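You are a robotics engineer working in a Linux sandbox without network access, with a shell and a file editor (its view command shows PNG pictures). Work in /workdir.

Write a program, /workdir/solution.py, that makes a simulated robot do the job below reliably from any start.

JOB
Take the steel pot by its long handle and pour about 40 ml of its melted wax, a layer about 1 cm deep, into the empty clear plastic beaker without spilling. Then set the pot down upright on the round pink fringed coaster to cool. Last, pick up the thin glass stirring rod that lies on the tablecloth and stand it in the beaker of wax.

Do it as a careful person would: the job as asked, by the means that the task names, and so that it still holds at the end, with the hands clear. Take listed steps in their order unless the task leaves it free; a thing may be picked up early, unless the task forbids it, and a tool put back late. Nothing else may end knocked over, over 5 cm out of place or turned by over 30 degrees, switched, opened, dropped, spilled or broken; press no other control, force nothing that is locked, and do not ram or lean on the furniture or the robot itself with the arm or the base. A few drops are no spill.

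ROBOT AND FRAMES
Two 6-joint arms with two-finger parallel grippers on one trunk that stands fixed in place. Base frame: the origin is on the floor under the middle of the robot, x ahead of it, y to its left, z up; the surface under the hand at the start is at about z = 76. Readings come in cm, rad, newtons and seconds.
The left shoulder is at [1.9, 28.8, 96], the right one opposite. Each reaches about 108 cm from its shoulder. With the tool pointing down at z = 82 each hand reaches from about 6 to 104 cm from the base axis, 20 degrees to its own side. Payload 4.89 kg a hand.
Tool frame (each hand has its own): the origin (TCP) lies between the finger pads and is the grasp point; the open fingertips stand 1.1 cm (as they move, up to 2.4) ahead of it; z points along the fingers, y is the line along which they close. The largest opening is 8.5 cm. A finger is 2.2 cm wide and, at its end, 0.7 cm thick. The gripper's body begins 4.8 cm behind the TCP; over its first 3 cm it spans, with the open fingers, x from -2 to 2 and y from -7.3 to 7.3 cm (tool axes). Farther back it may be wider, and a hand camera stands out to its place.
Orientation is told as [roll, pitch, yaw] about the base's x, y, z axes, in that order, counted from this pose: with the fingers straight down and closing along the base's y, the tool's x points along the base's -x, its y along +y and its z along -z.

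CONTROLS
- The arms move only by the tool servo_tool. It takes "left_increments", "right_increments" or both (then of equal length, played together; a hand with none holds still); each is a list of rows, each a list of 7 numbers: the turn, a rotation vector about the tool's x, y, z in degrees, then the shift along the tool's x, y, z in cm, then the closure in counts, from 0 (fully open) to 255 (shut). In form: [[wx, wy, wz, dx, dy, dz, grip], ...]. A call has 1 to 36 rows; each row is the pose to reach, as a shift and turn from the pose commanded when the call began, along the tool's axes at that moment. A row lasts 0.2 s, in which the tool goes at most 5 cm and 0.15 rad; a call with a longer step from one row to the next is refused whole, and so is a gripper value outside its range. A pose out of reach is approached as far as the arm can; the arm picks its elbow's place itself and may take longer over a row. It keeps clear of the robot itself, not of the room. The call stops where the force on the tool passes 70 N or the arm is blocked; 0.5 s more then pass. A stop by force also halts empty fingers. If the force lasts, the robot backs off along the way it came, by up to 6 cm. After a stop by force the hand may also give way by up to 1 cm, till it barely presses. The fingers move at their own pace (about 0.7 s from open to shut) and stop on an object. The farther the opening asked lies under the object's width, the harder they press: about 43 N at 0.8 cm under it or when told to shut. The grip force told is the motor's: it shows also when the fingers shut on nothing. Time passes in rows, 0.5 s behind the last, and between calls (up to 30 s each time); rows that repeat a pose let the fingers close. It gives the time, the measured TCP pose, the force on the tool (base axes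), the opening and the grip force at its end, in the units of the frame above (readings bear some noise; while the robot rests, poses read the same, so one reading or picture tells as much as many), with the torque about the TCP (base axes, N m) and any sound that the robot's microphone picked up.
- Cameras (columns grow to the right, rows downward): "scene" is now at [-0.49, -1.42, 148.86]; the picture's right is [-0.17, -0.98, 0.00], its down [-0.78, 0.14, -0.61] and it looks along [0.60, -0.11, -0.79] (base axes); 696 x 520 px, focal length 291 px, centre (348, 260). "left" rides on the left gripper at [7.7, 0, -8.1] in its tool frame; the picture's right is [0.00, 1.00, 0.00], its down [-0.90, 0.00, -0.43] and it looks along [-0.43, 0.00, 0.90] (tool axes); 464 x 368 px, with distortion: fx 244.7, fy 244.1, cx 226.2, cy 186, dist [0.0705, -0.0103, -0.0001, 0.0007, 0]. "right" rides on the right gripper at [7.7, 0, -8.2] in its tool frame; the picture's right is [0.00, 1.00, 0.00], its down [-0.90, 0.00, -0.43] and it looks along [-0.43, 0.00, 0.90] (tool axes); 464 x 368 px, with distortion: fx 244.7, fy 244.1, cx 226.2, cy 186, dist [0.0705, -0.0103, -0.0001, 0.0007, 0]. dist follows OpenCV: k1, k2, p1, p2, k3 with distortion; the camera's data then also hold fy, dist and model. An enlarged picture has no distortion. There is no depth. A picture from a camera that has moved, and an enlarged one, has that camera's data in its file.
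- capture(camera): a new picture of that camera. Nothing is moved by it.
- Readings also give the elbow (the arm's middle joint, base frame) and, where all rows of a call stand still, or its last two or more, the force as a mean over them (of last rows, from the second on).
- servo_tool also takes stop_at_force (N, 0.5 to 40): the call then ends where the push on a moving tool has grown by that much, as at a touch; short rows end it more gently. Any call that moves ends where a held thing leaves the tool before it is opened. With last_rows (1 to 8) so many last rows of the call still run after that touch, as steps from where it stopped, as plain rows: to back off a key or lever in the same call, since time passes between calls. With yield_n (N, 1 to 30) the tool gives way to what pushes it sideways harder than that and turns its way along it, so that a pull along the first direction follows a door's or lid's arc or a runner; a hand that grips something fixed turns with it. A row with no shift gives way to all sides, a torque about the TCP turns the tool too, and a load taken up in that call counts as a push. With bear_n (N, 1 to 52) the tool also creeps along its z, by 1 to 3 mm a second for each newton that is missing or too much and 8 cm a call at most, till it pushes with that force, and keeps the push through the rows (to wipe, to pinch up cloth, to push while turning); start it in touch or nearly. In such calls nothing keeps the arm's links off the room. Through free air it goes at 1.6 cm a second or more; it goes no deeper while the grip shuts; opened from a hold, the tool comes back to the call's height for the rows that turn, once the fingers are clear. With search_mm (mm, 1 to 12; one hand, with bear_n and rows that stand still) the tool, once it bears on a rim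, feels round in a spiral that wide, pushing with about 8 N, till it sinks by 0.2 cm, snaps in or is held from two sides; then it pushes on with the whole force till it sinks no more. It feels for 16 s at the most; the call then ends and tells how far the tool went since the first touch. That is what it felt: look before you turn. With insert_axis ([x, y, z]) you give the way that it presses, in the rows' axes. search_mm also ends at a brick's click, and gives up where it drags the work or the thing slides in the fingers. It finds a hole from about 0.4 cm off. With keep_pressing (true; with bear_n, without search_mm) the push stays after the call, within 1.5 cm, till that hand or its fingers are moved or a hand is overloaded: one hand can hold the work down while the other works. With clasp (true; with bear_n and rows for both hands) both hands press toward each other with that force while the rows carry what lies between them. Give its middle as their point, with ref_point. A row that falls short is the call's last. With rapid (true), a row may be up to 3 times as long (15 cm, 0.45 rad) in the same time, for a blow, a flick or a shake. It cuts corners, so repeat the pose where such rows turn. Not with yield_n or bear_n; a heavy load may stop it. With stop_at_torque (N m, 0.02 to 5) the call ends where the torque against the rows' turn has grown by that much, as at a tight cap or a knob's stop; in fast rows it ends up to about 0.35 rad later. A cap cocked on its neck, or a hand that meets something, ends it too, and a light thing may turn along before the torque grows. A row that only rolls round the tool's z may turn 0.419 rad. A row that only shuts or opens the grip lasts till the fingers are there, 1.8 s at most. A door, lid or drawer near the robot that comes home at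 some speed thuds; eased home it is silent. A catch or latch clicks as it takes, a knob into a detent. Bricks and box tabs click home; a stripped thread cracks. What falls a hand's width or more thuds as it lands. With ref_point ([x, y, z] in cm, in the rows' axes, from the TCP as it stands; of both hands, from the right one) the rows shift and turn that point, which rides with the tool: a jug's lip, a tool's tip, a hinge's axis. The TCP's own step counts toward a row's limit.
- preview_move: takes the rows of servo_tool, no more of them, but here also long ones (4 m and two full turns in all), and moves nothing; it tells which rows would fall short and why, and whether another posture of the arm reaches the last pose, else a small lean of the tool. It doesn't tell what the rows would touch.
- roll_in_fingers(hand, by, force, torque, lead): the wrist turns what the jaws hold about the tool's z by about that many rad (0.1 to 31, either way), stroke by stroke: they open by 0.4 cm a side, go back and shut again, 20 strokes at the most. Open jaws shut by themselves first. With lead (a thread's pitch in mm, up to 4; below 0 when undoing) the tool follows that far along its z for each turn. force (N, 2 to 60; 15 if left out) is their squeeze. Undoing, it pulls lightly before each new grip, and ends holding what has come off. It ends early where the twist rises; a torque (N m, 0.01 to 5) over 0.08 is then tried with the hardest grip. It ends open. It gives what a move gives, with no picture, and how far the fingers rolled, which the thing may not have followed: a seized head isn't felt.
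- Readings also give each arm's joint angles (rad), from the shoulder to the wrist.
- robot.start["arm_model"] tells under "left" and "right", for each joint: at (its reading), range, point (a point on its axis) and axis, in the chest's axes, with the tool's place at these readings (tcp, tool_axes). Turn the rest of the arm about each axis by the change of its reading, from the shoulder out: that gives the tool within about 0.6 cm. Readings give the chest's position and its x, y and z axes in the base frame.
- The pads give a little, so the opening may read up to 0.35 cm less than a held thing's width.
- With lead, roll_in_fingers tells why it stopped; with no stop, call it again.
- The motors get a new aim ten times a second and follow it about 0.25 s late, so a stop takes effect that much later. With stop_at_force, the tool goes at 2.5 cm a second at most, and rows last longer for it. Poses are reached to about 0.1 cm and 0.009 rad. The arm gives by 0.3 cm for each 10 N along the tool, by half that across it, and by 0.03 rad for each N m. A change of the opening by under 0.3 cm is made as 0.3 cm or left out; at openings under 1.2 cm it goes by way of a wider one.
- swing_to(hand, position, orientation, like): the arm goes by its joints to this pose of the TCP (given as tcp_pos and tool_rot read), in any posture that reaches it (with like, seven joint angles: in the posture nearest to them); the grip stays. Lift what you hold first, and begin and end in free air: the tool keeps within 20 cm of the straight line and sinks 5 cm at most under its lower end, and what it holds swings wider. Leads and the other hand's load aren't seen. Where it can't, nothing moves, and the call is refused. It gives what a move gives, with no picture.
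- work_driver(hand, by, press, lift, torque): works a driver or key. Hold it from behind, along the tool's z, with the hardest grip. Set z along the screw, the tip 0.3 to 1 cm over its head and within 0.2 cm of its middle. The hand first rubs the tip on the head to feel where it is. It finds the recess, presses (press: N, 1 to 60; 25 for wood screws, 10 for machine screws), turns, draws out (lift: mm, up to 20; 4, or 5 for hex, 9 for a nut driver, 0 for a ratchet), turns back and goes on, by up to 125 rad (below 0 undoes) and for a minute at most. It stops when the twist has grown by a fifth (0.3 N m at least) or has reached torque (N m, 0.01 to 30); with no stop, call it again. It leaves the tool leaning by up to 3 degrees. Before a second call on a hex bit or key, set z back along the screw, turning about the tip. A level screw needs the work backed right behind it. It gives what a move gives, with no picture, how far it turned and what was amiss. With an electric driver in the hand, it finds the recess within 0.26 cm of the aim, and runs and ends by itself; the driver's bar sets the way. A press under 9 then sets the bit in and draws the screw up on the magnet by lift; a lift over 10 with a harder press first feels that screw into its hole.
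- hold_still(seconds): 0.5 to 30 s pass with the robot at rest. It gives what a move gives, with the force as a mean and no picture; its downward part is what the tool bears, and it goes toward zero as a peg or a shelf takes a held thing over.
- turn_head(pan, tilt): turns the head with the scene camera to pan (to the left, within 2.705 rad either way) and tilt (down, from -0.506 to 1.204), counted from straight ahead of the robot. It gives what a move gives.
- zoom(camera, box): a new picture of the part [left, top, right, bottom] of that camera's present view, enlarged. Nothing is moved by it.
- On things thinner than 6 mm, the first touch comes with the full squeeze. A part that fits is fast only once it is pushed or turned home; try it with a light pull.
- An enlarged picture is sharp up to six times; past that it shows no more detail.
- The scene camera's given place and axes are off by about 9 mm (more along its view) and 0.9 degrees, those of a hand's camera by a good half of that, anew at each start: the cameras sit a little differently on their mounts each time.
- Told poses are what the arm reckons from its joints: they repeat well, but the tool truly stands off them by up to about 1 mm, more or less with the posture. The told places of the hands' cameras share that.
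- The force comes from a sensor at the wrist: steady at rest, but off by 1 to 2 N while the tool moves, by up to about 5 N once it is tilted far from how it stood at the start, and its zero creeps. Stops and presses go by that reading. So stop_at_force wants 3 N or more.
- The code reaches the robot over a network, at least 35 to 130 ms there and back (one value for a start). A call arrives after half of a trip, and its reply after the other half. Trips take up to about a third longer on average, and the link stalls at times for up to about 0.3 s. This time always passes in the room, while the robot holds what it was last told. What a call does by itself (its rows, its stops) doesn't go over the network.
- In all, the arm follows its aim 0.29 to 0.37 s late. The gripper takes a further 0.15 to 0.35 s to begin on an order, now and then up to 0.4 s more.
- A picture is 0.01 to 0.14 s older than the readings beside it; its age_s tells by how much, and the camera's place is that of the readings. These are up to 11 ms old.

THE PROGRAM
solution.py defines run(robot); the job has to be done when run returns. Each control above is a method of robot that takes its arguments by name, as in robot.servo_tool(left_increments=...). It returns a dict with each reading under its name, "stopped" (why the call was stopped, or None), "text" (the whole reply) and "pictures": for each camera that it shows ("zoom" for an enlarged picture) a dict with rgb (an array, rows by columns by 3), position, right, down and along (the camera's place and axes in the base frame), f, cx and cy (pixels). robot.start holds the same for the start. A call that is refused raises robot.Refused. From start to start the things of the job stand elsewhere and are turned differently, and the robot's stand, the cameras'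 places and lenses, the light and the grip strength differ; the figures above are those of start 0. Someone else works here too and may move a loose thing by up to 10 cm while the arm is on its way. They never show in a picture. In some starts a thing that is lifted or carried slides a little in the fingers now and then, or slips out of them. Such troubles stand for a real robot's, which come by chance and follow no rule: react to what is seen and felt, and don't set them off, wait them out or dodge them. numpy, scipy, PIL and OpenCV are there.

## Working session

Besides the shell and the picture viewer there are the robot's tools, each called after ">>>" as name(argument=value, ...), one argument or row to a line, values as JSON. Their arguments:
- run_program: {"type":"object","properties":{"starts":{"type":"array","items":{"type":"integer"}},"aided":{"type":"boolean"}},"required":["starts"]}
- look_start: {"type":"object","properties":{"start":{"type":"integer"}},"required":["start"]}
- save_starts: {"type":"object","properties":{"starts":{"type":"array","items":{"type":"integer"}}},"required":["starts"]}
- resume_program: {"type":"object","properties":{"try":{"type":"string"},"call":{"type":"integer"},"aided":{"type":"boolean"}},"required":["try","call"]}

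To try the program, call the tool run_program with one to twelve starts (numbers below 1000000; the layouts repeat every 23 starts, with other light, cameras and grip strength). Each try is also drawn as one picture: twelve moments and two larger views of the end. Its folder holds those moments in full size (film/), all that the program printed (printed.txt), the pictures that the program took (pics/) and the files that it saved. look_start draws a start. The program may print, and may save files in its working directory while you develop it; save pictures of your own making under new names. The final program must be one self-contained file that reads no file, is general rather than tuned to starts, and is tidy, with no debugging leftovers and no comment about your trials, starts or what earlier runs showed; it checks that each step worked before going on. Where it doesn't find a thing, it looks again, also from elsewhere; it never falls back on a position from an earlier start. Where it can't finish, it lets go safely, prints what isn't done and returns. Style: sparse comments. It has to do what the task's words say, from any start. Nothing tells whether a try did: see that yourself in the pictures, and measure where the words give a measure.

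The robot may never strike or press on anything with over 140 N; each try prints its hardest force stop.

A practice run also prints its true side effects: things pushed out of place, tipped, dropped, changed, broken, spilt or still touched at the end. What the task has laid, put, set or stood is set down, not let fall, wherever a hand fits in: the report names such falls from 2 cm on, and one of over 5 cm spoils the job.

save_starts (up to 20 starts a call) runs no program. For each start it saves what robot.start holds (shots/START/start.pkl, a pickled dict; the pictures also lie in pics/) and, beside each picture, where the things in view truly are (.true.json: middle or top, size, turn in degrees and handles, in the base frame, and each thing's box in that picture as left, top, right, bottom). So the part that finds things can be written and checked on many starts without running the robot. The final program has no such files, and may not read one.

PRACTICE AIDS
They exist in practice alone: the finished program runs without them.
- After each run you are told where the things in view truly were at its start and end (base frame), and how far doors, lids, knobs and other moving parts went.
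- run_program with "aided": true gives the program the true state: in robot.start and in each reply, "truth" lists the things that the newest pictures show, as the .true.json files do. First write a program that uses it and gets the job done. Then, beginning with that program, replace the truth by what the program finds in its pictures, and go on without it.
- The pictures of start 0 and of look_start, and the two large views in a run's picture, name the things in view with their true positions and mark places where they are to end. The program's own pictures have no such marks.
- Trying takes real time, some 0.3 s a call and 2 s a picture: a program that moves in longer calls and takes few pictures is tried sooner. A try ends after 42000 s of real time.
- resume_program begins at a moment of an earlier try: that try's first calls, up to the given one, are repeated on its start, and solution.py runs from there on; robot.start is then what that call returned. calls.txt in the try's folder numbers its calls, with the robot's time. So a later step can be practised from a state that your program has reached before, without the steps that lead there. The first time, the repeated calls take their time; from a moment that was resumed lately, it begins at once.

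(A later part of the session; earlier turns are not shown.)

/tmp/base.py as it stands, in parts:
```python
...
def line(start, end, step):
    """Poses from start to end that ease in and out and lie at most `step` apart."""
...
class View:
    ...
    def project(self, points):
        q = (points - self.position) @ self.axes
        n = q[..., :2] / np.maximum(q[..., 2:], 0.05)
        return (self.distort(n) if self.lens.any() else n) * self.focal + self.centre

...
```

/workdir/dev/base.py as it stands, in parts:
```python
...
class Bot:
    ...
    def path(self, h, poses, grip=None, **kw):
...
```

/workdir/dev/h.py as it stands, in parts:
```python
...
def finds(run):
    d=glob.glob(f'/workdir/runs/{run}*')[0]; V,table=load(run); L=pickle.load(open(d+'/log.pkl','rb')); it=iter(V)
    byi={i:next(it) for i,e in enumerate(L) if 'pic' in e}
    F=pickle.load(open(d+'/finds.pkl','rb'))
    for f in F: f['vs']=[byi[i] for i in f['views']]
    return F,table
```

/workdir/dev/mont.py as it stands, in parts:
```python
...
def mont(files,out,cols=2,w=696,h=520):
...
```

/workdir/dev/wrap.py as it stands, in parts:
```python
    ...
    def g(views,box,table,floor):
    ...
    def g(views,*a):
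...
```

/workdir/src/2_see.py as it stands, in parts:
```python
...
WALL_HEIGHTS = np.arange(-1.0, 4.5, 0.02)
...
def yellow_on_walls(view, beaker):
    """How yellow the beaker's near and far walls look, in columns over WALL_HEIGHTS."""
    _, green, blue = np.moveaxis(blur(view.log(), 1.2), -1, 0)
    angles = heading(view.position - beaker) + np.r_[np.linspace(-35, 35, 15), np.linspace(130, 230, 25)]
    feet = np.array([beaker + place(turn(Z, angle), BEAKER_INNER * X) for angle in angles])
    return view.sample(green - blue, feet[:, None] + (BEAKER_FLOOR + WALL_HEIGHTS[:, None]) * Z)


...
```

View /workdir/view/a.png

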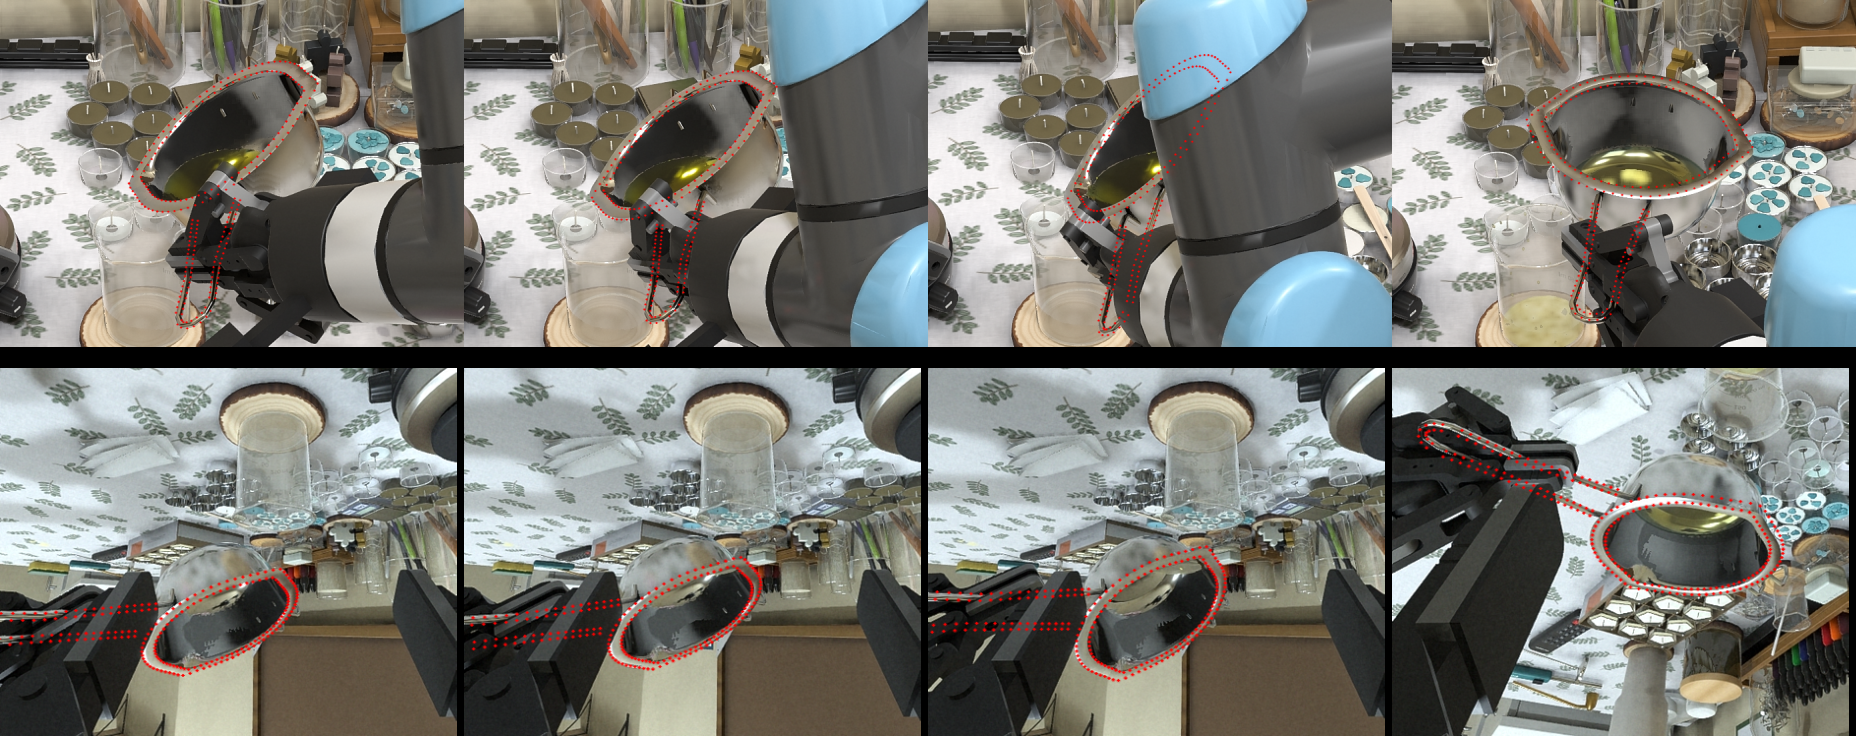

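```bash
cd /workdir && cat > /tmp/p2.py <<'E'
exec(open('/workdir/dev/h.py').read())
F,table=finds('024_start5')
D=[f for f in F if f['kind']=='depth']
empty=yellow_on_walls(D[0]['vs'][0],D[0]['beaker'][:3,3])
ims=[]
for k,f in enumerate(D):
    v=f['vs'][0]; g=yellow_on_walls(v,f['beaker'][:3,3])-empty; far=g[15:]; h=WALL_HEIGHTS
    clear=np.median(far[:,h>3.5]); full=np.median(far[:,(h>-0.8)&(h<-0.2)])-clear
    print(f"{k} t{v.e['t']:.0f} d{f['depth']:.2f} f{full:.3f};",end=' ')
    if k in (0,16,24,29,31,32,34,38,39,43,len(D)-2,len(D)-1):
        c=v.project(f['beaker'][:3,3]+1.5*Z).astype(int); im=v.rgb[max(c[1]-110,0):c[1]+110,max(c[0]-130,0):c[0]+130,::-1][::-1,::-1].copy()
        cv2.putText(im,f"{k} {f['depth']:.2f}",(2,14),0,0.5,(0,0,255),1); ims.append(im)
mont(ims,'view/a.png',4,390,330)
E
python3 /tmp/p2.py
```

```text
0 t111 d0.00 f0.000; 1 t113 d0.00 f0.000; 2 t115 d0.00 f0.002; 3 t117 d0.00 f0.002; 4 t119 d0.00 f0.002; 5 t122 d0.00 f0.002; 6 t124 d0.00 f0.004; 7 t128 d0.00 f0.002; 8 t131 d0.00 f0.003; 9 t133 d0.00 f0.003; 10 t135 d0.00 f0.003; 11 t138 d0.00 f0.003; 12 t140 d0.00 f0.004; 13 t143 d0.00 f0.150; 14 t148 d0.00 f0.215; 15 t169 d0.02 f0.132; 16 t172 d0.02 f0.135; 17 t174 d0.04 f0.135; 18 t177 d0.04 f0.097; 19 t182 d0.10 f0.094; 20 t203 d0.12 f0.070; 21 t206 d0.10 f0.070; 22 t208 d0.10 f0.070; 23 t210 d0.12 f0.068; 24 t213 d0.20 f0.070; 25 t218 d0.22 f0.071; 26 t239 d0.18 f0.073; 27 t242 d0.24 f0.072; 28 t244 d0.22 f0.062; 29 t247 d0.20 f0.067; 30 t249 d0.38 f0.073; 31 t251 d0.00 f0.138; 32 t257 d0.00 f0.235; 33 t279 d0.00 f0.204; 34 t281 d0.00 f0.135; 35 t283 d0.00 f0.133; 36 t286 d0.52 f0.116; 37 t288 d0.54 f0.113; 38 t294 d0.60 f0.102; 39 t316 d0.60 f0.094; 40 t318 d0.60 f0.095; 41 t320 d0.60 f0.096; 42 t323 d0.66 f0.075; 43 t329 d0.66 f0.071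; 44 t351 d0.62 f0.070; 45 t353 d0.62 f0.072; 46 t356 d0.64 f0.072; 47 t358 d0.60 f0.073; 48 t360 d0.66 f0.069; 49 t363 d0.70 f0.071; 50 t365 d0.74 f0.111; 51 t370 d0.00 f0.163; 
```

View /workdir/view/a.png

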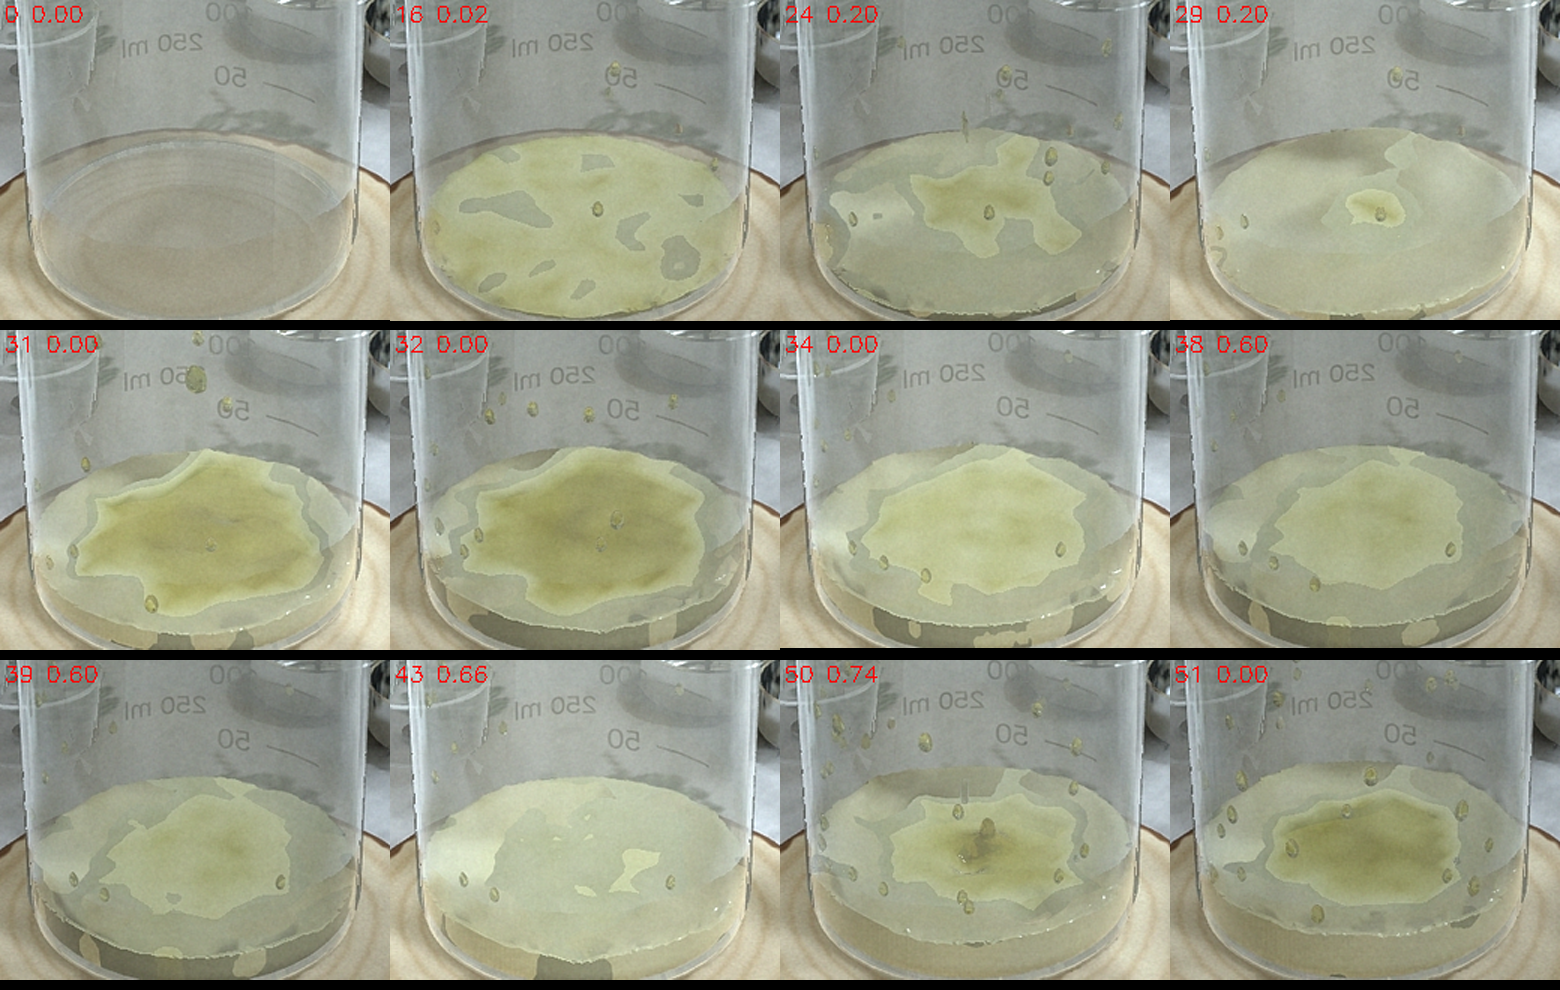

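```bash
cd /workdir && cat > /tmp/p3.py <<'E'
exec(open('/workdir/dev/h.py').read())
import os
G={}
for d in sorted(glob.glob('/workdir/runs/017_*')+glob.glob('/workdir/runs/024_*')):
    run=os.path.basename(d); F,table=finds(run); D=[f for f in F if f['kind']=='depth']
    if not D: continue
    W=[yellow_on_walls(f['vs'][0],f['beaker'][:3,3]) for f in D]
    G[run]=[(f['vs'][0].e['t'],f['depth'],w-W[0]) for f,w in zip(D,W)]
pickle.dump(G,open('/tmp/gains.pkl','wb'))
ims=[]
for run,k in [('024_start5',k) for k in (14,24,32,34,38,43,51)]+[('017_start9',-1),('024_start16',-1),('024_start16',-2),('024_start3',-1),('024_start17',-1)]:
    g=G[run][k][2]; im=cv2.applyColorMap(np.clip((g.T[::-1]+0.1)/0.5*255,0,255).astype(np.uint8),cv2.COLORMAP_TURBO)
    im=cv2.resize(im,(280,275),interpolation=cv2.INTER_NEAREST)
    for z in (0,1): cv2.line(im,(0,int((4.5-z)/.02)),(280,int((4.5-z)/.02)),(255,255,255),1)
    cv2.putText(im,f"{run} {k} {G[run][k][1]:.2f}",(2,14),0,0.45,(255,255,255),1); ims.append(im)
mont(ims,'view/a.png',4,284,278)
E
python3 /tmp/p3.py
```

```text
(no output)
```

View /workdir/view/a.png

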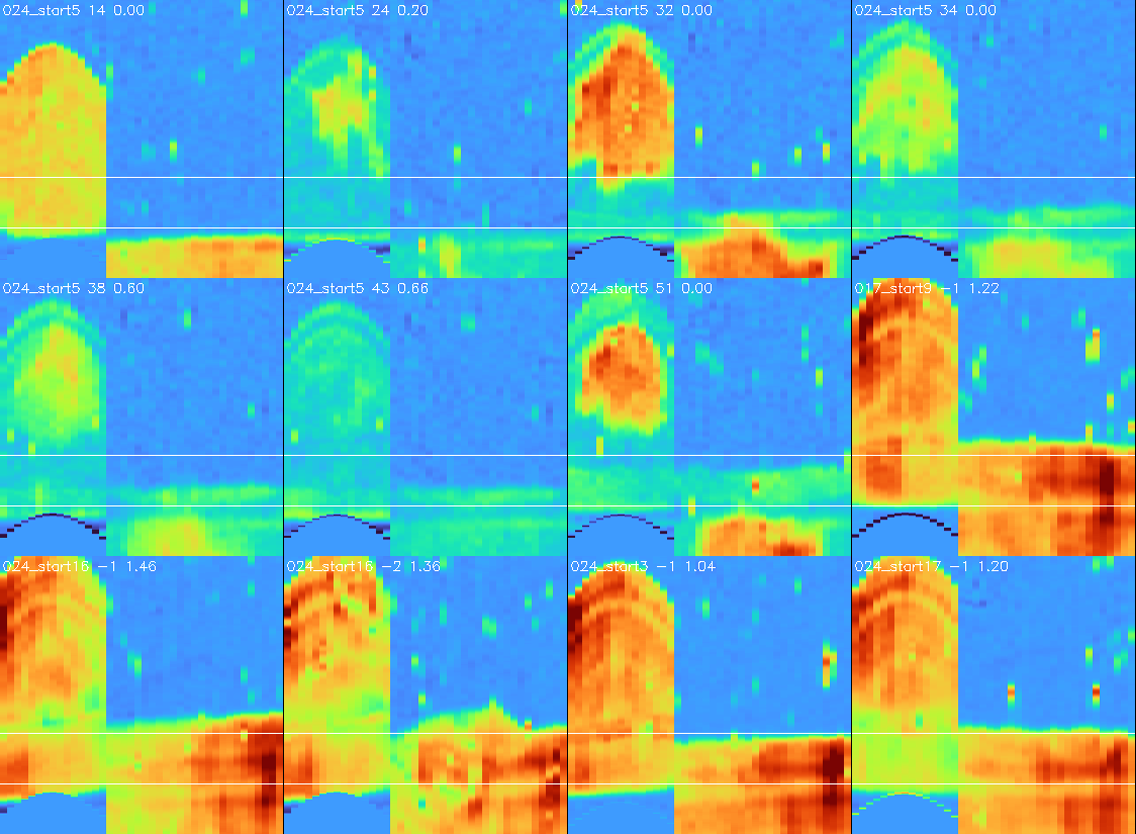

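```bash
cd /workdir && ls && ls src dev && wc -l src/* && cat src/1_core.py
```

```text
dev
pics
runs
shots
solution.py
src
src_old1
src_old2
start0
view
dev:
b1.py
b2.py
base.py
brief.sh
cal.py
collect.py
f1.py
fitpot.py
flat.py
h.py
k2.py
kin.py
logger.py
mk.sh
mont.py
r1.py
wrap.py

src:
1_core.py
2_see.py
3_rig.py
4_job.py
  267 src/1_core.py
  290 src/2_see.py
  130 src/3_rig.py
  629 src/4_job.py
 1316 total
"""Pour 40 ml of wax into the beaker, set the pot on the coaster, stand the glass rod in the beaker.

The right hand does the work; the left hand's camera and the head's camera watch it.
Lengths are in cm, angles in degrees, poses are 4 x 4 matrices in the base frame.
"""
import copy

import cv2
import numpy as np
from numpy.linalg import inv, norm
from scipy.ndimage import median_filter
from scipy.optimize import least_squares, minimize
from scipy.spatial.distance import cdist
from scipy.spatial.transform import Rotation

X, Y, Z = np.eye(3)


class Unfinished(Exception):
    pass


class Slipped(Unfinished):
    pass


def unit(v):
    return v / (norm(v, axis=-1, keepdims=True) + 1e-12)


def frame(position=(0, 0, 0), axes=np.eye(3)):
    pose = np.eye(4)
    pose[:3, :3], pose[:3, 3] = axes, position
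    return pose


def shift(x, y, z):
    return frame((x, y, z))


def turn(axis, degrees):
    return frame(axes=Rotation.from_rotvec(axis * np.radians(degrees)).as_matrix())


def offset(v):
    return frame(v[3:], Rotation.from_rotvec(v[:3], degrees=True).as_matrix())


def rotation_of(pose):
    return Rotation.from_matrix(pose[:3, :3]).as_rotvec(degrees=True)


def place(pose, points):
    return points @ pose[:3, :3].T + pose[:3, 3]


def heading(v):
    return np.degrees(np.arctan2(v[1], v[0]))


def tilt_of(pose):
    return np.degrees(np.arccos(np.clip(pose[2, 2], -1, 1)))


def raised(pose, by):
    return shift(0, 0, by) @ pose


def at_height(pose, z):
    return raised(pose, z - pose[2, 3])


def line(start, end, step):
    """Poses from start to end that ease in and out and lie at most `step` apart."""
    way, spin = end[:3, 3] - start[:3, 3], rotation_of(end @ inv(start))
    count = int(np.ceil(1.3 * max(norm(way) / step, norm(spin) / min(7, 2.5 * step), 0.1)))
    t = np.arange(1, count + 1) / count
    return [frame(start[:3, 3] + s * way, offset(np.r_[s * spin, 0, 0, 0])[:3, :3] @ start[:3, :3])
            for s in t - 0.28 * np.sin(2 * np.pi * t) / (2 * np.pi)]


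def gap(points, others):
    """The least distance, seen from above, between two sets of points."""
    return norm(np.reshape(points, (-1, 1, 3))[..., :2] - np.reshape(others, (-1, 3))[:, :2], axis=-1).min()


def circle(radius, z, count):
    a = np.linspace(0, 2 * np.pi, count, endpoint=False)
    return np.c_[radius * np.cos(a), radius * np.sin(a), np.full(count, float(z))]


def grid(box, z, step):
    x, y = np.meshgrid(np.arange(box[0], box[1], step), np.arange(box[2], box[3], step), indexing="ij")
    return np.stack([x, y, np.full_like(x, z)], -1)


def box_around(point, reach):
    return point[0] - reach, point[0] + reach, point[1] - reach, point[1] + reach


def blur(image, sigma):
    return cv2.GaussianBlur(image, (0, 0), sigma)


DOWN = frame(axes=np.diag([-1.0, 1.0, -1.0]))
LEVEL = frame(axes=np.array([Y, Z, X]).T)
WORK_AREA = (26, 102, -46, 38)
OPEN, SHUT = 0, 255
FINGERTIP = 2.4

# The pot's frame: origin under the bowl's middle, x from the handle to the bowl.
POT_HANDLE = shift(-12.4, 0, 5.76) @ turn(Y, 3.8)
POT_LIP = np.array([0, 6.3, 6.3])
POT_FOOT = 4.5
PLATE_HEIGHT, SLICE_HEIGHT = 7.2, 1.1
BEAKER_HEIGHT, BEAKER_FLOOR, BEAKER_INNER, BEAKER_OUTER = 9.1, 0.4, 3.25, 3.7
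COASTER_HEIGHT = 0.4
ROD_LENGTH, ROD_RADIUS = 16.0, 0.25
WAX_DEPTH = 40 / (np.pi * BEAKER_INNER ** 2)


def closure(width):
    return int(255 * (1 - width / 8.5))


# ---------------------------------------------------------------- cameras

class View:
    """A picture and its camera. `fix` corrects the camera's seat on its mount."""

    def __init__(self, picture, camera, fix, hidden=()):
        self.camera, self.rgb = camera, np.ascontiguousarray(picture["rgb"])
        u, _, vt = np.linalg.svd(np.array([picture["right"], picture["down"], picture["along"]], float).T)
        self.told = frame(picture["position"], u @ vt)
        self.focal = np.array([picture["f"], picture.get("fy", picture["f"])], float)
        self.centre = np.array([picture["cx"], picture["cy"]], float) - 0.5
        self.lens = np.array(picture.get("dist", np.zeros(5)), float)
        self.size = np.array(self.rgb.shape[1::-1])
        self.hidden, self.cache = list(hidden), {}
        self.correct(fix)

    def correct(self, fix):
        pose = self.told @ offset(fix)
        self.position, self.axes = pose[:3, 3], pose[:3, :3]

    def distort(self, n):
        k1, k2, p1, p2 = self.lens[:4]
        x, y = n[..., 0], n[..., 1]
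        r2 = np.minimum(x * x + y * y, 3.0)
        s = 1 + k1 * r2 + k2 * r2 * r2
        return np.stack([x * s + 2 * p1 * x * y + p2 * (r2 + 2 * x * x),
                         y * s + 2 * p2 * x * y + p1 * (r2 + 2 * y * y)], -1)

    def project(self, points):
        q = (points - self.position) @ self.axes
        n = q[..., :2] / np.maximum(q[..., 2:], 0.05)
        return (self.distort(n) if self.lens.any() else n) * self.focal + self.centre

    def on_plane(self, pixels, z):
        seen = (pixels - self.centre) / self.focal
        n = seen.copy()
        for _ in range(6):
            n += seen - self.distort(n)
        rays = np.concatenate([n, np.ones_like(n[..., :1])], -1) @ self.axes.T
        return self.position + rays * (z - self.position[2]) / rays[..., 2:]

    def at(self, image, pixels):
        maps = np.clip(pixels, -99, 9999).astype(np.float32).reshape(-1, pixels.shape[-2], 2)
        values = cv2.remap(image, maps, None, cv2.INTER_LINEAR)
        return values.reshape(pixels.shape[:-1] + image.shape[2:])

    def sample(self, image, points):
        return self.at(image, self.project(points))

    def log(self):
        return np.log(self.rgb.astype(np.float32) + 20)

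    def without(self, blocks):
        view = copy.copy(self)
        view.hidden, view.cache = self.hidden + blocks, {}
        return view

    def free(self):
        """1 where neither a hand nor the pot hides the view."""
        mask = np.ones(self.rgb.shape[:2], np.float32)
        for points in self.hidden:
            if ((points - self.position) @ self.axes[:, 2]).min() > 0.5:
                hull = cv2.convexHull(np.clip(self.project(points), -20000, 20000).astype(np.int32))
                cv2.fillConvexPoly(mask, hull, 0)
        return mask

    def edges(self, sigma):
        """The edges' doubled direction, at a strength that saturates, and the free mask."""
        if sigma not in self.cache:
            smooth = blur(self.log(), sigma)
            gx, gy = (cv2.Sobel(smooth, -1, i, 1 - i) * sigma / 8 for i in (1, 0))
            a, b, power = (blur(g.mean(2), 0.5 * sigma) for g in (gx * gx - gy * gy, 2 * gx * gy, gx * gx + gy * gy))
            strength, free = np.sqrt(power + 1e-9), self.free()
            weight = free / (strength * (strength + 0.005))
            self.cache[sigma] = np.dstack([a * weight, b * weight, free]).astype(np.float32)
        return self.cache[sigma]


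def hand_blocks(width):
    """Corner points of blocks that cover the fingers at this opening, the wrist and the camera, in the tool frame."""
    def block(half, corners):
        return np.array([(x, y, z) for x in (-half, half) for y, z in corners])
    gap, tip = width / 2, 2.45 - 1.2 * (width / 8.5) ** 3
    pad = block(1.25, [(gap - 0.15, tip), (gap + 0.9, tip), (gap + 2.2, tip - 4.2), (gap - 0.15, tip - 4.2)])
    link = block(2.0, [(gap + 0.3, tip - 4), (gap + 2.7, tip - 4), (max(6.3, gap + 3.1), -6), (1, -6)])
    wrist = np.r_[circle(4.2, -7, 12), circle(4.2, -29, 12)]
    camera = np.r_[circle(2.4, -7, 8), circle(2.4, -12, 8)] + 8 * X
    return [points * [1, side, 1] for points in (pad, link) for side in (1, -1)] + [wrist, camera]


def cloth_matches(a, b, points, step, reach):
    """Pixels of the two views that show the same patches of the tablecloth."""
    flat, usable = [], []
    for view in (a, b):
        grey = view.sample(view.log().mean(2) * view.free(), points)
        usable.append(cv2.erode((grey > np.log(70)).astype(np.uint8), np.ones((5, 5))))
        flat.append(blur(grey, 0.8) - blur(grey, 4))
    half, span = int(2.4 / step), int(reach / step)
    both, pairs = half + span, []
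    for i in range(both, points.shape[0] - both, 2 * half):
        for j in range(both, points.shape[1] - both, 2 * half):
            patch = np.s_[i - half:i + half + 1, j - half:j + half + 1]
            if usable[0][patch].mean() < 0.97 or usable[1][patch].mean() < 0.9 or flat[0][patch].std() < 0.02:
                continue
            m = cv2.matchTemplate(flat[1][i - both:i + both + 1, j - both:j + both + 1], flat[0][patch],
                                  cv2.TM_CCOEFF_NORMED)
            u, v = np.unravel_index(m.argmax(), m.shape)
            if m[u, v] > 0.75 and 0 < min(u, v) and max(u, v) < 2 * span:
                du, dv = ((c[2] - c[0]) / (4 * c[1] - 2 * c[0] - 2 * c[2] + 1e-9)
                          for c in (m[u - 1:u + 2, v], m[u, v - 1:v + 2]))
                pairs.append([points[i, j], points[i, j] + step * np.array([u + du - span, v + dv - span, 0])])
    pairs = np.reshape(pairs, (-1, 2, 3))
    return a.project(pairs[:, 0]), b.project(pairs[:, 1])


def calibrate(views, box, table):
    """The mount corrections and the table's height that make all views of the cloth agree."""
    cameras = sorted({view.camera for view in views})
    x = np.r_[np.zeros(6 * len(cameras)), table]

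    def fixes(x):
        return dict(zip(cameras, x[:-1].reshape(-1, 6)))

    def gaps(x):
        for view in views:
            view.correct(fixes(x)[view.camera])
        return np.concatenate([(b.project(a.on_plane(pa, x[-1])) - pb).ravel() * 250 / b.focal[0]
                               for a, b, pa, pb in links])

    for step, reach, scales in ((0.25, 5.0, (5, 1)), (0.15, 0.9, (0.3,))):
        points = grid(box, x[-1], step)
        links = [(a, b, *cloth_matches(a, b, points, step, reach)) for i, a in enumerate(views) for b in views[i + 1:]
                 if b.camera != "scene" or a.camera != "scene"]
        links = [link for link in links if len(link[2]) >= 4]
        if {view.camera for link in links for view in link[:2]} != set(cameras):
            return None
        for scale in scales:
            x = least_squares(lambda x: np.r_[gaps(x), 0.3 * x[:-1]], x, loss="cauchy", f_scale=scale, max_nfev=25).x
        error = np.median(np.abs(gaps(x)))
    return (fixes(x), x[-1]) if error < 0.5 else None
```

```bash
cd /workdir && cat src/2_see.py
```

```text
# ---------------------------------------------------------------- finding things

def outline(curves):
    """Points, tangents and sideways offsets of the edges of curves, each given with its thickness."""
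    parts = []
    for points, radius in curves:
        tangents = unit(np.gradient(points, axis=0))
        parts += [(points, tangents, np.full((len(points), 1), r)) for r in {radius, -radius}]
    return [np.concatenate(column) for column in zip(*parts)]


def pot_rim(radius, spout, count=72):
    ring = circle(1.0, 0, count)
    from_spout = np.degrees(np.arccos(np.abs(ring[:, 1:2])))
    return ring * (radius + spout * np.exp(-(from_spout / 11.4) ** 1.5)) + 6.1 * Z


def pot_wire(side):
    back = np.arange(7.4, 17.9, 0.5)
    return np.c_[-back, side * np.interp(back, [7, 14, 18], [1.7, 1.1, 1.25]),
                 np.interp(back, [7, 14, 18], [5.35, 5.87, 6.05])]


POT_LOOP = circle(1.12, 6.05, 16)[5:12] - 17.9 * X
POT_RINGS = outline([(circle(7.1, 6.1, 24), 0), (circle(6.1, 6.1, 24), 0)])
POT_OUTLINE = outline([(pot_rim(7.02, 0.76), 0), (pot_rim(6.07, 0.66), 0),
                       (pot_wire(1), 0.18), (pot_wire(-1), 0.18), (POT_LOOP, 0.18)])
POT_BOWL = np.r_[pot_rim(7.05, 0.8, 48), circle(6.3, 5.5, 48), circle(5.8, 3, 48), circle(5.3, 0.8, 48),
                 circle(POT_FOOT, 0, 48)]
POT_WIRES = np.r_[pot_wire(1) + 0.4 * Y, pot_wire(-1) - 0.4 * Y, POT_LOOP - 0.4 * X]
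POT_HOOK = np.array([(9.7, y, z) for y in (-1.8, 0, 1.8) for z in (4, 6)])
BEAKER_OUTLINE = outline([(np.linspace(0.6 * Z, 8.4 * Z, 16), 3.3), (circle(3.55, 9.0, 28), 0),
                          (circle(3.3, 0.15, 14), 0)])
WALL_HEIGHTS = np.arange(-1.0, 4.5, 0.02)
# The rod's frame: origin at its middle, x towards the end that is gripped.
ROD_AXIS = np.linspace(-X, X, 33) * ROD_LENGTH / 2
ROD_OUTLINE = outline([(ROD_AXIS, ROD_RADIUS)])


def edge_scores(view, shape, poses, sigma):
    """For each pose and outline point: how well the picture's edge runs along it, and whether it is in view."""
    points, tangents, radii = shape
    axes = np.swapaxes(poses[..., :3, :3], -1, -2)
    points, tangents = points @ axes + poses[..., None, :3, 3], tangents @ axes
    points = points + radii * unit(np.cross(points - view.position, tangents))
    pixels = view.project(points)
    tx, ty = np.moveaxis(unit(view.project(points + 0.1 * tangents) - pixels), -1, 0)
    a, b, free = np.moveaxis(view.at(view.edges(sigma), pixels), -1, 0)
    return a * (ty * ty - tx * tx) - 2 * b * tx * ty, free


def blur_at(view, point, grain):
    return max(0.8, round(2 * grain * view.focal[0] / norm(point - view.position)) / 2)


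def outline_match(views, shape, poses, grain):
    """Mean edge score of each pose over the views; `grain` is the blur at the thing, in cm."""
    poses = poses.reshape(-1, 4, 4)
    total, seen = np.zeros((2, len(poses)))
    for view in views:
        sigma = blur_at(view, poses[:, :3, 3].mean(0), grain)
        near = np.flatnonzero((np.abs(view.project(poses[:, :3, 3]) / view.size - 0.5) < 0.8).all(1))
        for i in range(0, len(near), 2000):
            part = near[i:i + 2000]
            scores, free = edge_scores(view, shape, poses[part], sigma)
            total[part] += scores.sum(1)
            seen[part] += free.sum(1)
    return total / np.maximum(seen, 0.7 * len(shape[0]))


def refine(views, shape, pose_of, steps, grains, stiffness=0.0):
    """Climbs to the pose that matches best, from coarse blur to fine. Returns it and its score."""
    def cost(v):
        return np.sum(stiffness * v * v) - outline_match(views, shape, pose_of(v * steps), grain)[0]

    x = np.zeros(len(steps))
    for grain in grains:
        simplex = x + np.r_[[np.zeros(len(x))], np.eye(len(x)) * 2 * grain]
        x = minimize(cost, x, method="Nelder-Mead",
                     options=dict(initial_simplex=simplex, xatol=0.2 * grain, fatol=5e-4, maxfev=400)).x
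    return pose_of(x * steps), -cost(x)


def best_of(views, shape, poses, grain):
    return poses[outline_match(views, shape, np.array(poses), grain).argmax()]


def likely_places(views, shape, box, z, step, count):
    points = grid(box, z, step).reshape(-1, 3)
    poses = np.tile(np.eye(4), (len(points), 1, 1))
    poses[:, :3, 3] = points
    scores = outline_match(views, shape, poses, 0.3 * step)
    for _ in range(count):
        best = scores.argmax()
        yield poses[best]
        scores[norm(points - points[best], axis=1) < 1.5] = -1


def fit_standing_pot(views, guess):
    return refine(views, POT_OUTLINE, lambda v: shift(*v[:3]) @ guess @ turn(Z, v[3]), np.array([1, 1, 0.5, 5]),
                  (0.25, 0.12, 0.06), np.array([0, 0, 0.01, 0]))


def find_pot(views, box, table, floor):
    turns = np.array([turn(Z, yaw) for yaw in range(0, 360, 3)])
    guesses = [best_of(views, POT_OUTLINE, spot @ turns, 0.25) for height in (PLATE_HEIGHT, COASTER_HEIGHT)
               for spot in likely_places(views, POT_RINGS, box, table + height, 0.6, 6)]
    guesses.sort(key=lambda pose: -outline_match(views, POT_OUTLINE, pose, 0.2)[0])
    best = max((fit_standing_pot(views, guess) for guess in guesses[:3]), key=lambda fit: fit[1])
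    others = [best[0] @ turn(Z, 180), best_of(views, POT_OUTLINE, best[0] @ turns[5:-4], 0.15)]
    return max([best] + [fit_standing_pot(views, other) for other in others], key=lambda fit: fit[1])


def fit_held_pot(views, tool, held):
    """The handle may have slid and turned between the pads; it can hardly leave their plane."""
    handle = LEVEL @ held @ POT_HANDLE
    handle = tool @ inv(LEVEL) @ frame(handle[:3, 3] * [1, 1, 0]) @ turn(Z, heading(handle[:3, 0]))

    def moved(v):
        return handle @ offset(v) @ inv(POT_HANDLE)

    slides = [moved([0, 0, yaw, x, y, 0]) for yaw in range(-14, 15, 2)
              for x in np.arange(-1.2, 1.3, 0.4) for y in (-0.6, 0, 0.6)]
    handle = best_of(views, POT_OUTLINE, slides, 0.2) @ POT_HANDLE
    return refine(views, POT_OUTLINE, moved, np.array([1.5, 2.5, 4, 1, 1, 0.3]), (0.2, 0.1, 0.06),
                  np.array([0.02, 0.01, 0, 0, 0, 0.01]))


def find_beaker(views, box, table, floor):
    views = [view.without(floor) for view in views]
    fits = [refine(views, BEAKER_OUTLINE, lambda v: shift(*v) @ spot, np.array([1, 1, 0.5]), (0.1, 0.05),
                   np.array([0, 0, 0.05]))
            for height in (SLICE_HEIGHT, 0) for spot in likely_places(views, BEAKER_OUTLINE, box, table + height, 0.35, 4)]
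    return max(fits, key=lambda fit: fit[1])


def from_above(views, points):
    """The views' blended log colours at points of a plane, and where any view sees them."""
    total, weight = 0, 1e-6
    for view in views:
        sharpness = view.focal[0] / norm(points - view.position, axis=-1)
        share = (view.sample(cv2.erode(view.free(), np.ones((3, 3))), points) > 0.99) * sharpness ** 2
        total, weight = total + share[..., None] * view.sample(view.log(), points), weight + share
    return (total / weight[..., None]).astype(np.float32), (weight > 4).astype(np.float32)


def find_front_edge(view, near):
    """The step from the dark floor to the cloth, seen from over the table: origin on the edge, x into the table."""
    step, best = 0.1, (np.eye(4), -1.0)
    area = grid((-16, 16, -14, 14), 0, step)[:, ::5]
    for yaw in np.arange(-20, 20.1, 1):
        pose = frame(near) @ turn(Z, yaw)
        colours, seen = from_above([view], place(pose, area))
        grey = colours.mean(2)
        rise = ((grey[6:] - grey[:-6]) * seen[6:] * seen[:-6]).mean(1)
        if rise.max() > best[1]:
            best = pose @ shift(area[3:-3, 0, 0][rise > 0.8 * rise.max()].mean(), 0, 0), rise.max()
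    return best


def floor_strips(views, edge):
    """Strips in the table's plane that reach from the robot to where the cloth begins."""
    area = grid((-1, 70, -30, 70), 0, 1.0)
    cloth = np.zeros(area.shape[:2], bool)
    for view in views:
        colours, seen = from_above([view], place(edge, area))
        grey = colours.mean(2) * seen * (area[..., 0] >= 0)
        cloth |= grey > np.percentile(grey[grey > 0], 85) - 0.25
    begins = median_filter(np.where(cloth.any(0), area[cloth.argmax(0), 0, 0], 70), 7)
    return [place(edge, np.array([(x, y + side, 0) for x in (-20, end) for side in (-0.6, 0.6)]))
            for y, end in zip(area[0, :, 1], begins)]


def find_coaster(views, box, table, floor):
    """Pink dots inside a straw-coloured ring."""
    step = 0.2
    points = grid(np.array(box) + [-7, 7, -7, 7], table + COASTER_HEIGHT, step)
    colours, seen = from_above([view.without(floor) for view in views], points)
    red, green, blue = np.moveaxis(colours, -1, 0)
    pink, straw = (red + blue) / 2 - green, (red + green) / 2 - blue
    radii = norm(grid((-7.2, 7.3, -7.2, 7.3), 0, step), axis=-1)

    def ring(image, inner, outer):
        kernel = ((radii >= inner) & (radii < outer)).astype(np.float32)
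        return cv2.filter2D(image, -1, kernel / kernel.sum(), borderType=cv2.BORDER_CONSTANT)

    def mean(image, inner, outer):
        return ring(image * seen, inner, outer) / (ring(seen, inner, outer) + 1e-3)

    fringe = mean(straw, 4.6, 5.4)
    score = np.minimum.reduce([mean(pink, 0, 4.2) - mean(pink, 4.6, 5.4), 0.8 * (fringe - mean(straw, 3.4, 4.2)),
                               0.8 * (fringe - mean(straw, 6, 7))])
    score *= np.clip(np.minimum(ring(seen, 0, 4.2), ring(seen, 4.6, 7)) / 0.5, 0, 1) ** 2
    margin = round(7 / step)
    score, points = score[margin:-margin, margin:-margin], points[margin:-margin, margin:-margin]
    best = np.unravel_index(score.argmax(), score.shape)
    return frame(points[best]), score[best]


def find_lying_rod(views, box, table, floor):
    """A faint dark ridge with like cloth on both sides, as long as the rod and no longer."""
    step, middle = 0.125, np.array([box[0] + box[1], box[2] + box[3], 2 * (table + ROD_RADIUS)]) / 2
    reach = np.hypot(box[1] - box[0], box[3] - box[2]) / 2 + 10
    square = grid(box_around((0, 0), reach), 0, step)
    colours, seen = from_above([view.without(floor) for view in views], middle + square)
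    grey = blur(colours.mean(2), 1.2)
    inside = (np.abs(square[..., :2]) < [box[1] - middle[0] + 8, box[3] - middle[1] + 8]).all(-1)
    cloth = np.percentile(grey[(seen > 0) & inside], 75) if (seen * inside).any() else 0
    usable = cv2.erode(seen * (grey > cloth - 1.0), np.ones((11, 11))) * inside
    plain = usable * (cv2.morphologyEx(grey, cv2.MORPH_GRADIENT, np.ones((5, 5))) < 0.07)
    layers = np.dstack([grey, usable, plain]).astype(np.float32)
    length, best = round(ROD_LENGTH / step), (np.eye(4), -1.0)
    for yaw in np.arange(-90, 90, 2):
        spin = cv2.getRotationMatrix2D((reach / step, reach / step), -float(yaw), 1)
        grey, usable, plain = cv2.split(cv2.blur(cv2.warpAffine(layers, spin, layers.shape[:2]), (1, 7)))
        ridge = np.clip(np.minimum(np.roll(grey, 4, 1), np.roll(grey, -4, 1)) - grey, -0.03, 0.08) * usable / 0.08
        score = 1.4 * cv2.blur(ridge, (1, length)) - 0.56 * cv2.blur(ridge, (1, round(1.4 * length)))
        score *= np.clip(cv2.blur(plain, (33, length)) / 0.45, 0, 1)
        bright = cv2.dilate(grey, np.ones((25, 3)))
        unlike = (np.roll(bright, 9, 1) - np.roll(bright, -9, 1)) * np.roll(usable, 9, 1) * np.roll(usable, -9, 1)
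        score *= np.clip(1.5 - np.abs(cv2.blur(unlike, (1, length))) / 0.14, 0, 1)
        score /= np.maximum(cv2.blur(usable, (1, length)), 0.6)
        at = np.unravel_index(score.argmax(), score.shape)
        if score[at] > best[1]:
            best = frame(middle) @ turn(Z, yaw) @ frame(square[at]), score[at]
    pose, match = fit_lying_rod(views, best[0])
    return pose, min(match, 0.8 * best[1])


def fit_lying_rod(views, pose):
    def aligned(pose):
        return refine(views, ROD_OUTLINE, lambda v: pose @ shift(0, v[0], 0) @ turn(Z, v[1]), np.array([0.7, 6]),
                      (0.1, 0.05), 0.02)

    for _ in range(2):
        pose = centred_on_rod(views, aligned(pose)[0])
    return aligned(pose)


def centred_on_rod(views, pose):
    """Slides the pose along the rod to where it covers most of the rod's two edges."""
    along = np.arange(-15, 15, 0.1)
    shape = outline([(along[:, None] * X, ROD_RADIUS)])
    total, seen = np.sum([edge_scores(view, shape, pose, blur_at(view, pose[:3, 3], 0.05)) for view in views], 0)
    gain = (total - 0.25 * seen).reshape(2, -1).sum(0) / np.maximum(seen.reshape(2, -1).sum(0), 2)
    cover = np.convolve(gain, np.ones(round(ROD_LENGTH / 0.1)), "same")
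    cover[np.abs(along) > 7] = -np.inf
    return pose @ shift(along[cover > cover.max() - 0.5].mean(), 0, 0)


def fit_held_rod(views, tool, held):
    """The rod may have slid and swung between the pads."""
    def moved(v):
        return tool @ shift(0, v[2], v[1]) @ turn(Y, v[0]) @ held

    swings = [moved([angle, z, 0]) for angle in np.arange(-30, 30.1, 0.75) for z in np.arange(-1.4, 1.5, 0.2)]
    held = inv(tool) @ best_of(views, ROD_OUTLINE, swings, 0.08)
    return refine(views, ROD_OUTLINE, moved, np.array([5, 1, 1]), (0.08, 0.05), 0.05)


def find_standing_rod(views, beaker):
    """The rod leans from the beaker's floor over its rim, to any side."""
    def leaning(v):
        return beaker @ turn(Z, v[0]) @ shift(-2.9, v[2], BEAKER_FLOOR + ROD_RADIUS) @ turn(Y, v[1] - 90) @ shift(8, 0, 0)

    options = np.array([(side, lean, aside) for side in range(0, 360, 3) for lean in (31, 33, 35) for aside in (-0.5, 0, 0.5)])
    start = options[outline_match(views, ROD_OUTLINE, np.array([leaning(v) for v in options]), 0.1).argmax()]
    return refine(views, ROD_OUTLINE, lambda v: leaning(start + v), np.array([10, 5, 1]), (0.1, 0.05), 0.02)


def yellow_on_walls(view, beaker):
    """How yellow the beaker's near and far walls look, in columns over WALL_HEIGHTS."""
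    _, green, blue = np.moveaxis(blur(view.log(), 1.2), -1, 0)
    angles = heading(view.position - beaker) + np.r_[np.linspace(-35, 35, 15), np.linspace(130, 230, 25)]
    feet = np.array([beaker + place(turn(Z, angle), BEAKER_INNER * X) for angle in angles])
    return view.sample(green - blue, feet[:, None] + (BEAKER_FLOOR + WALL_HEIGHTS[:, None]) * Z)


def wax_depth(gain):
    """The wax's depth: from where the gain in yellow begins on the near wall to where it ends on the far wall."""
    near, far, heights = gain[:15], gain[15:], WALL_HEIGHTS
    clear = np.median(far[:, heights > 3.5])
    full = np.median(far[:, (heights > -0.8) & (heights < -0.2)]) - clear
    if full < 0.06:
        return 0.0
    floor = heights[np.cumsum(near - clear - full / 2, 1)[:, heights < 1].argmin(1)]
    top = heights[np.cumsum(far - clear - full / 2, 1).argmax(1)]
    return float(np.clip(np.median(top) - np.median(floor), 0, None))
```

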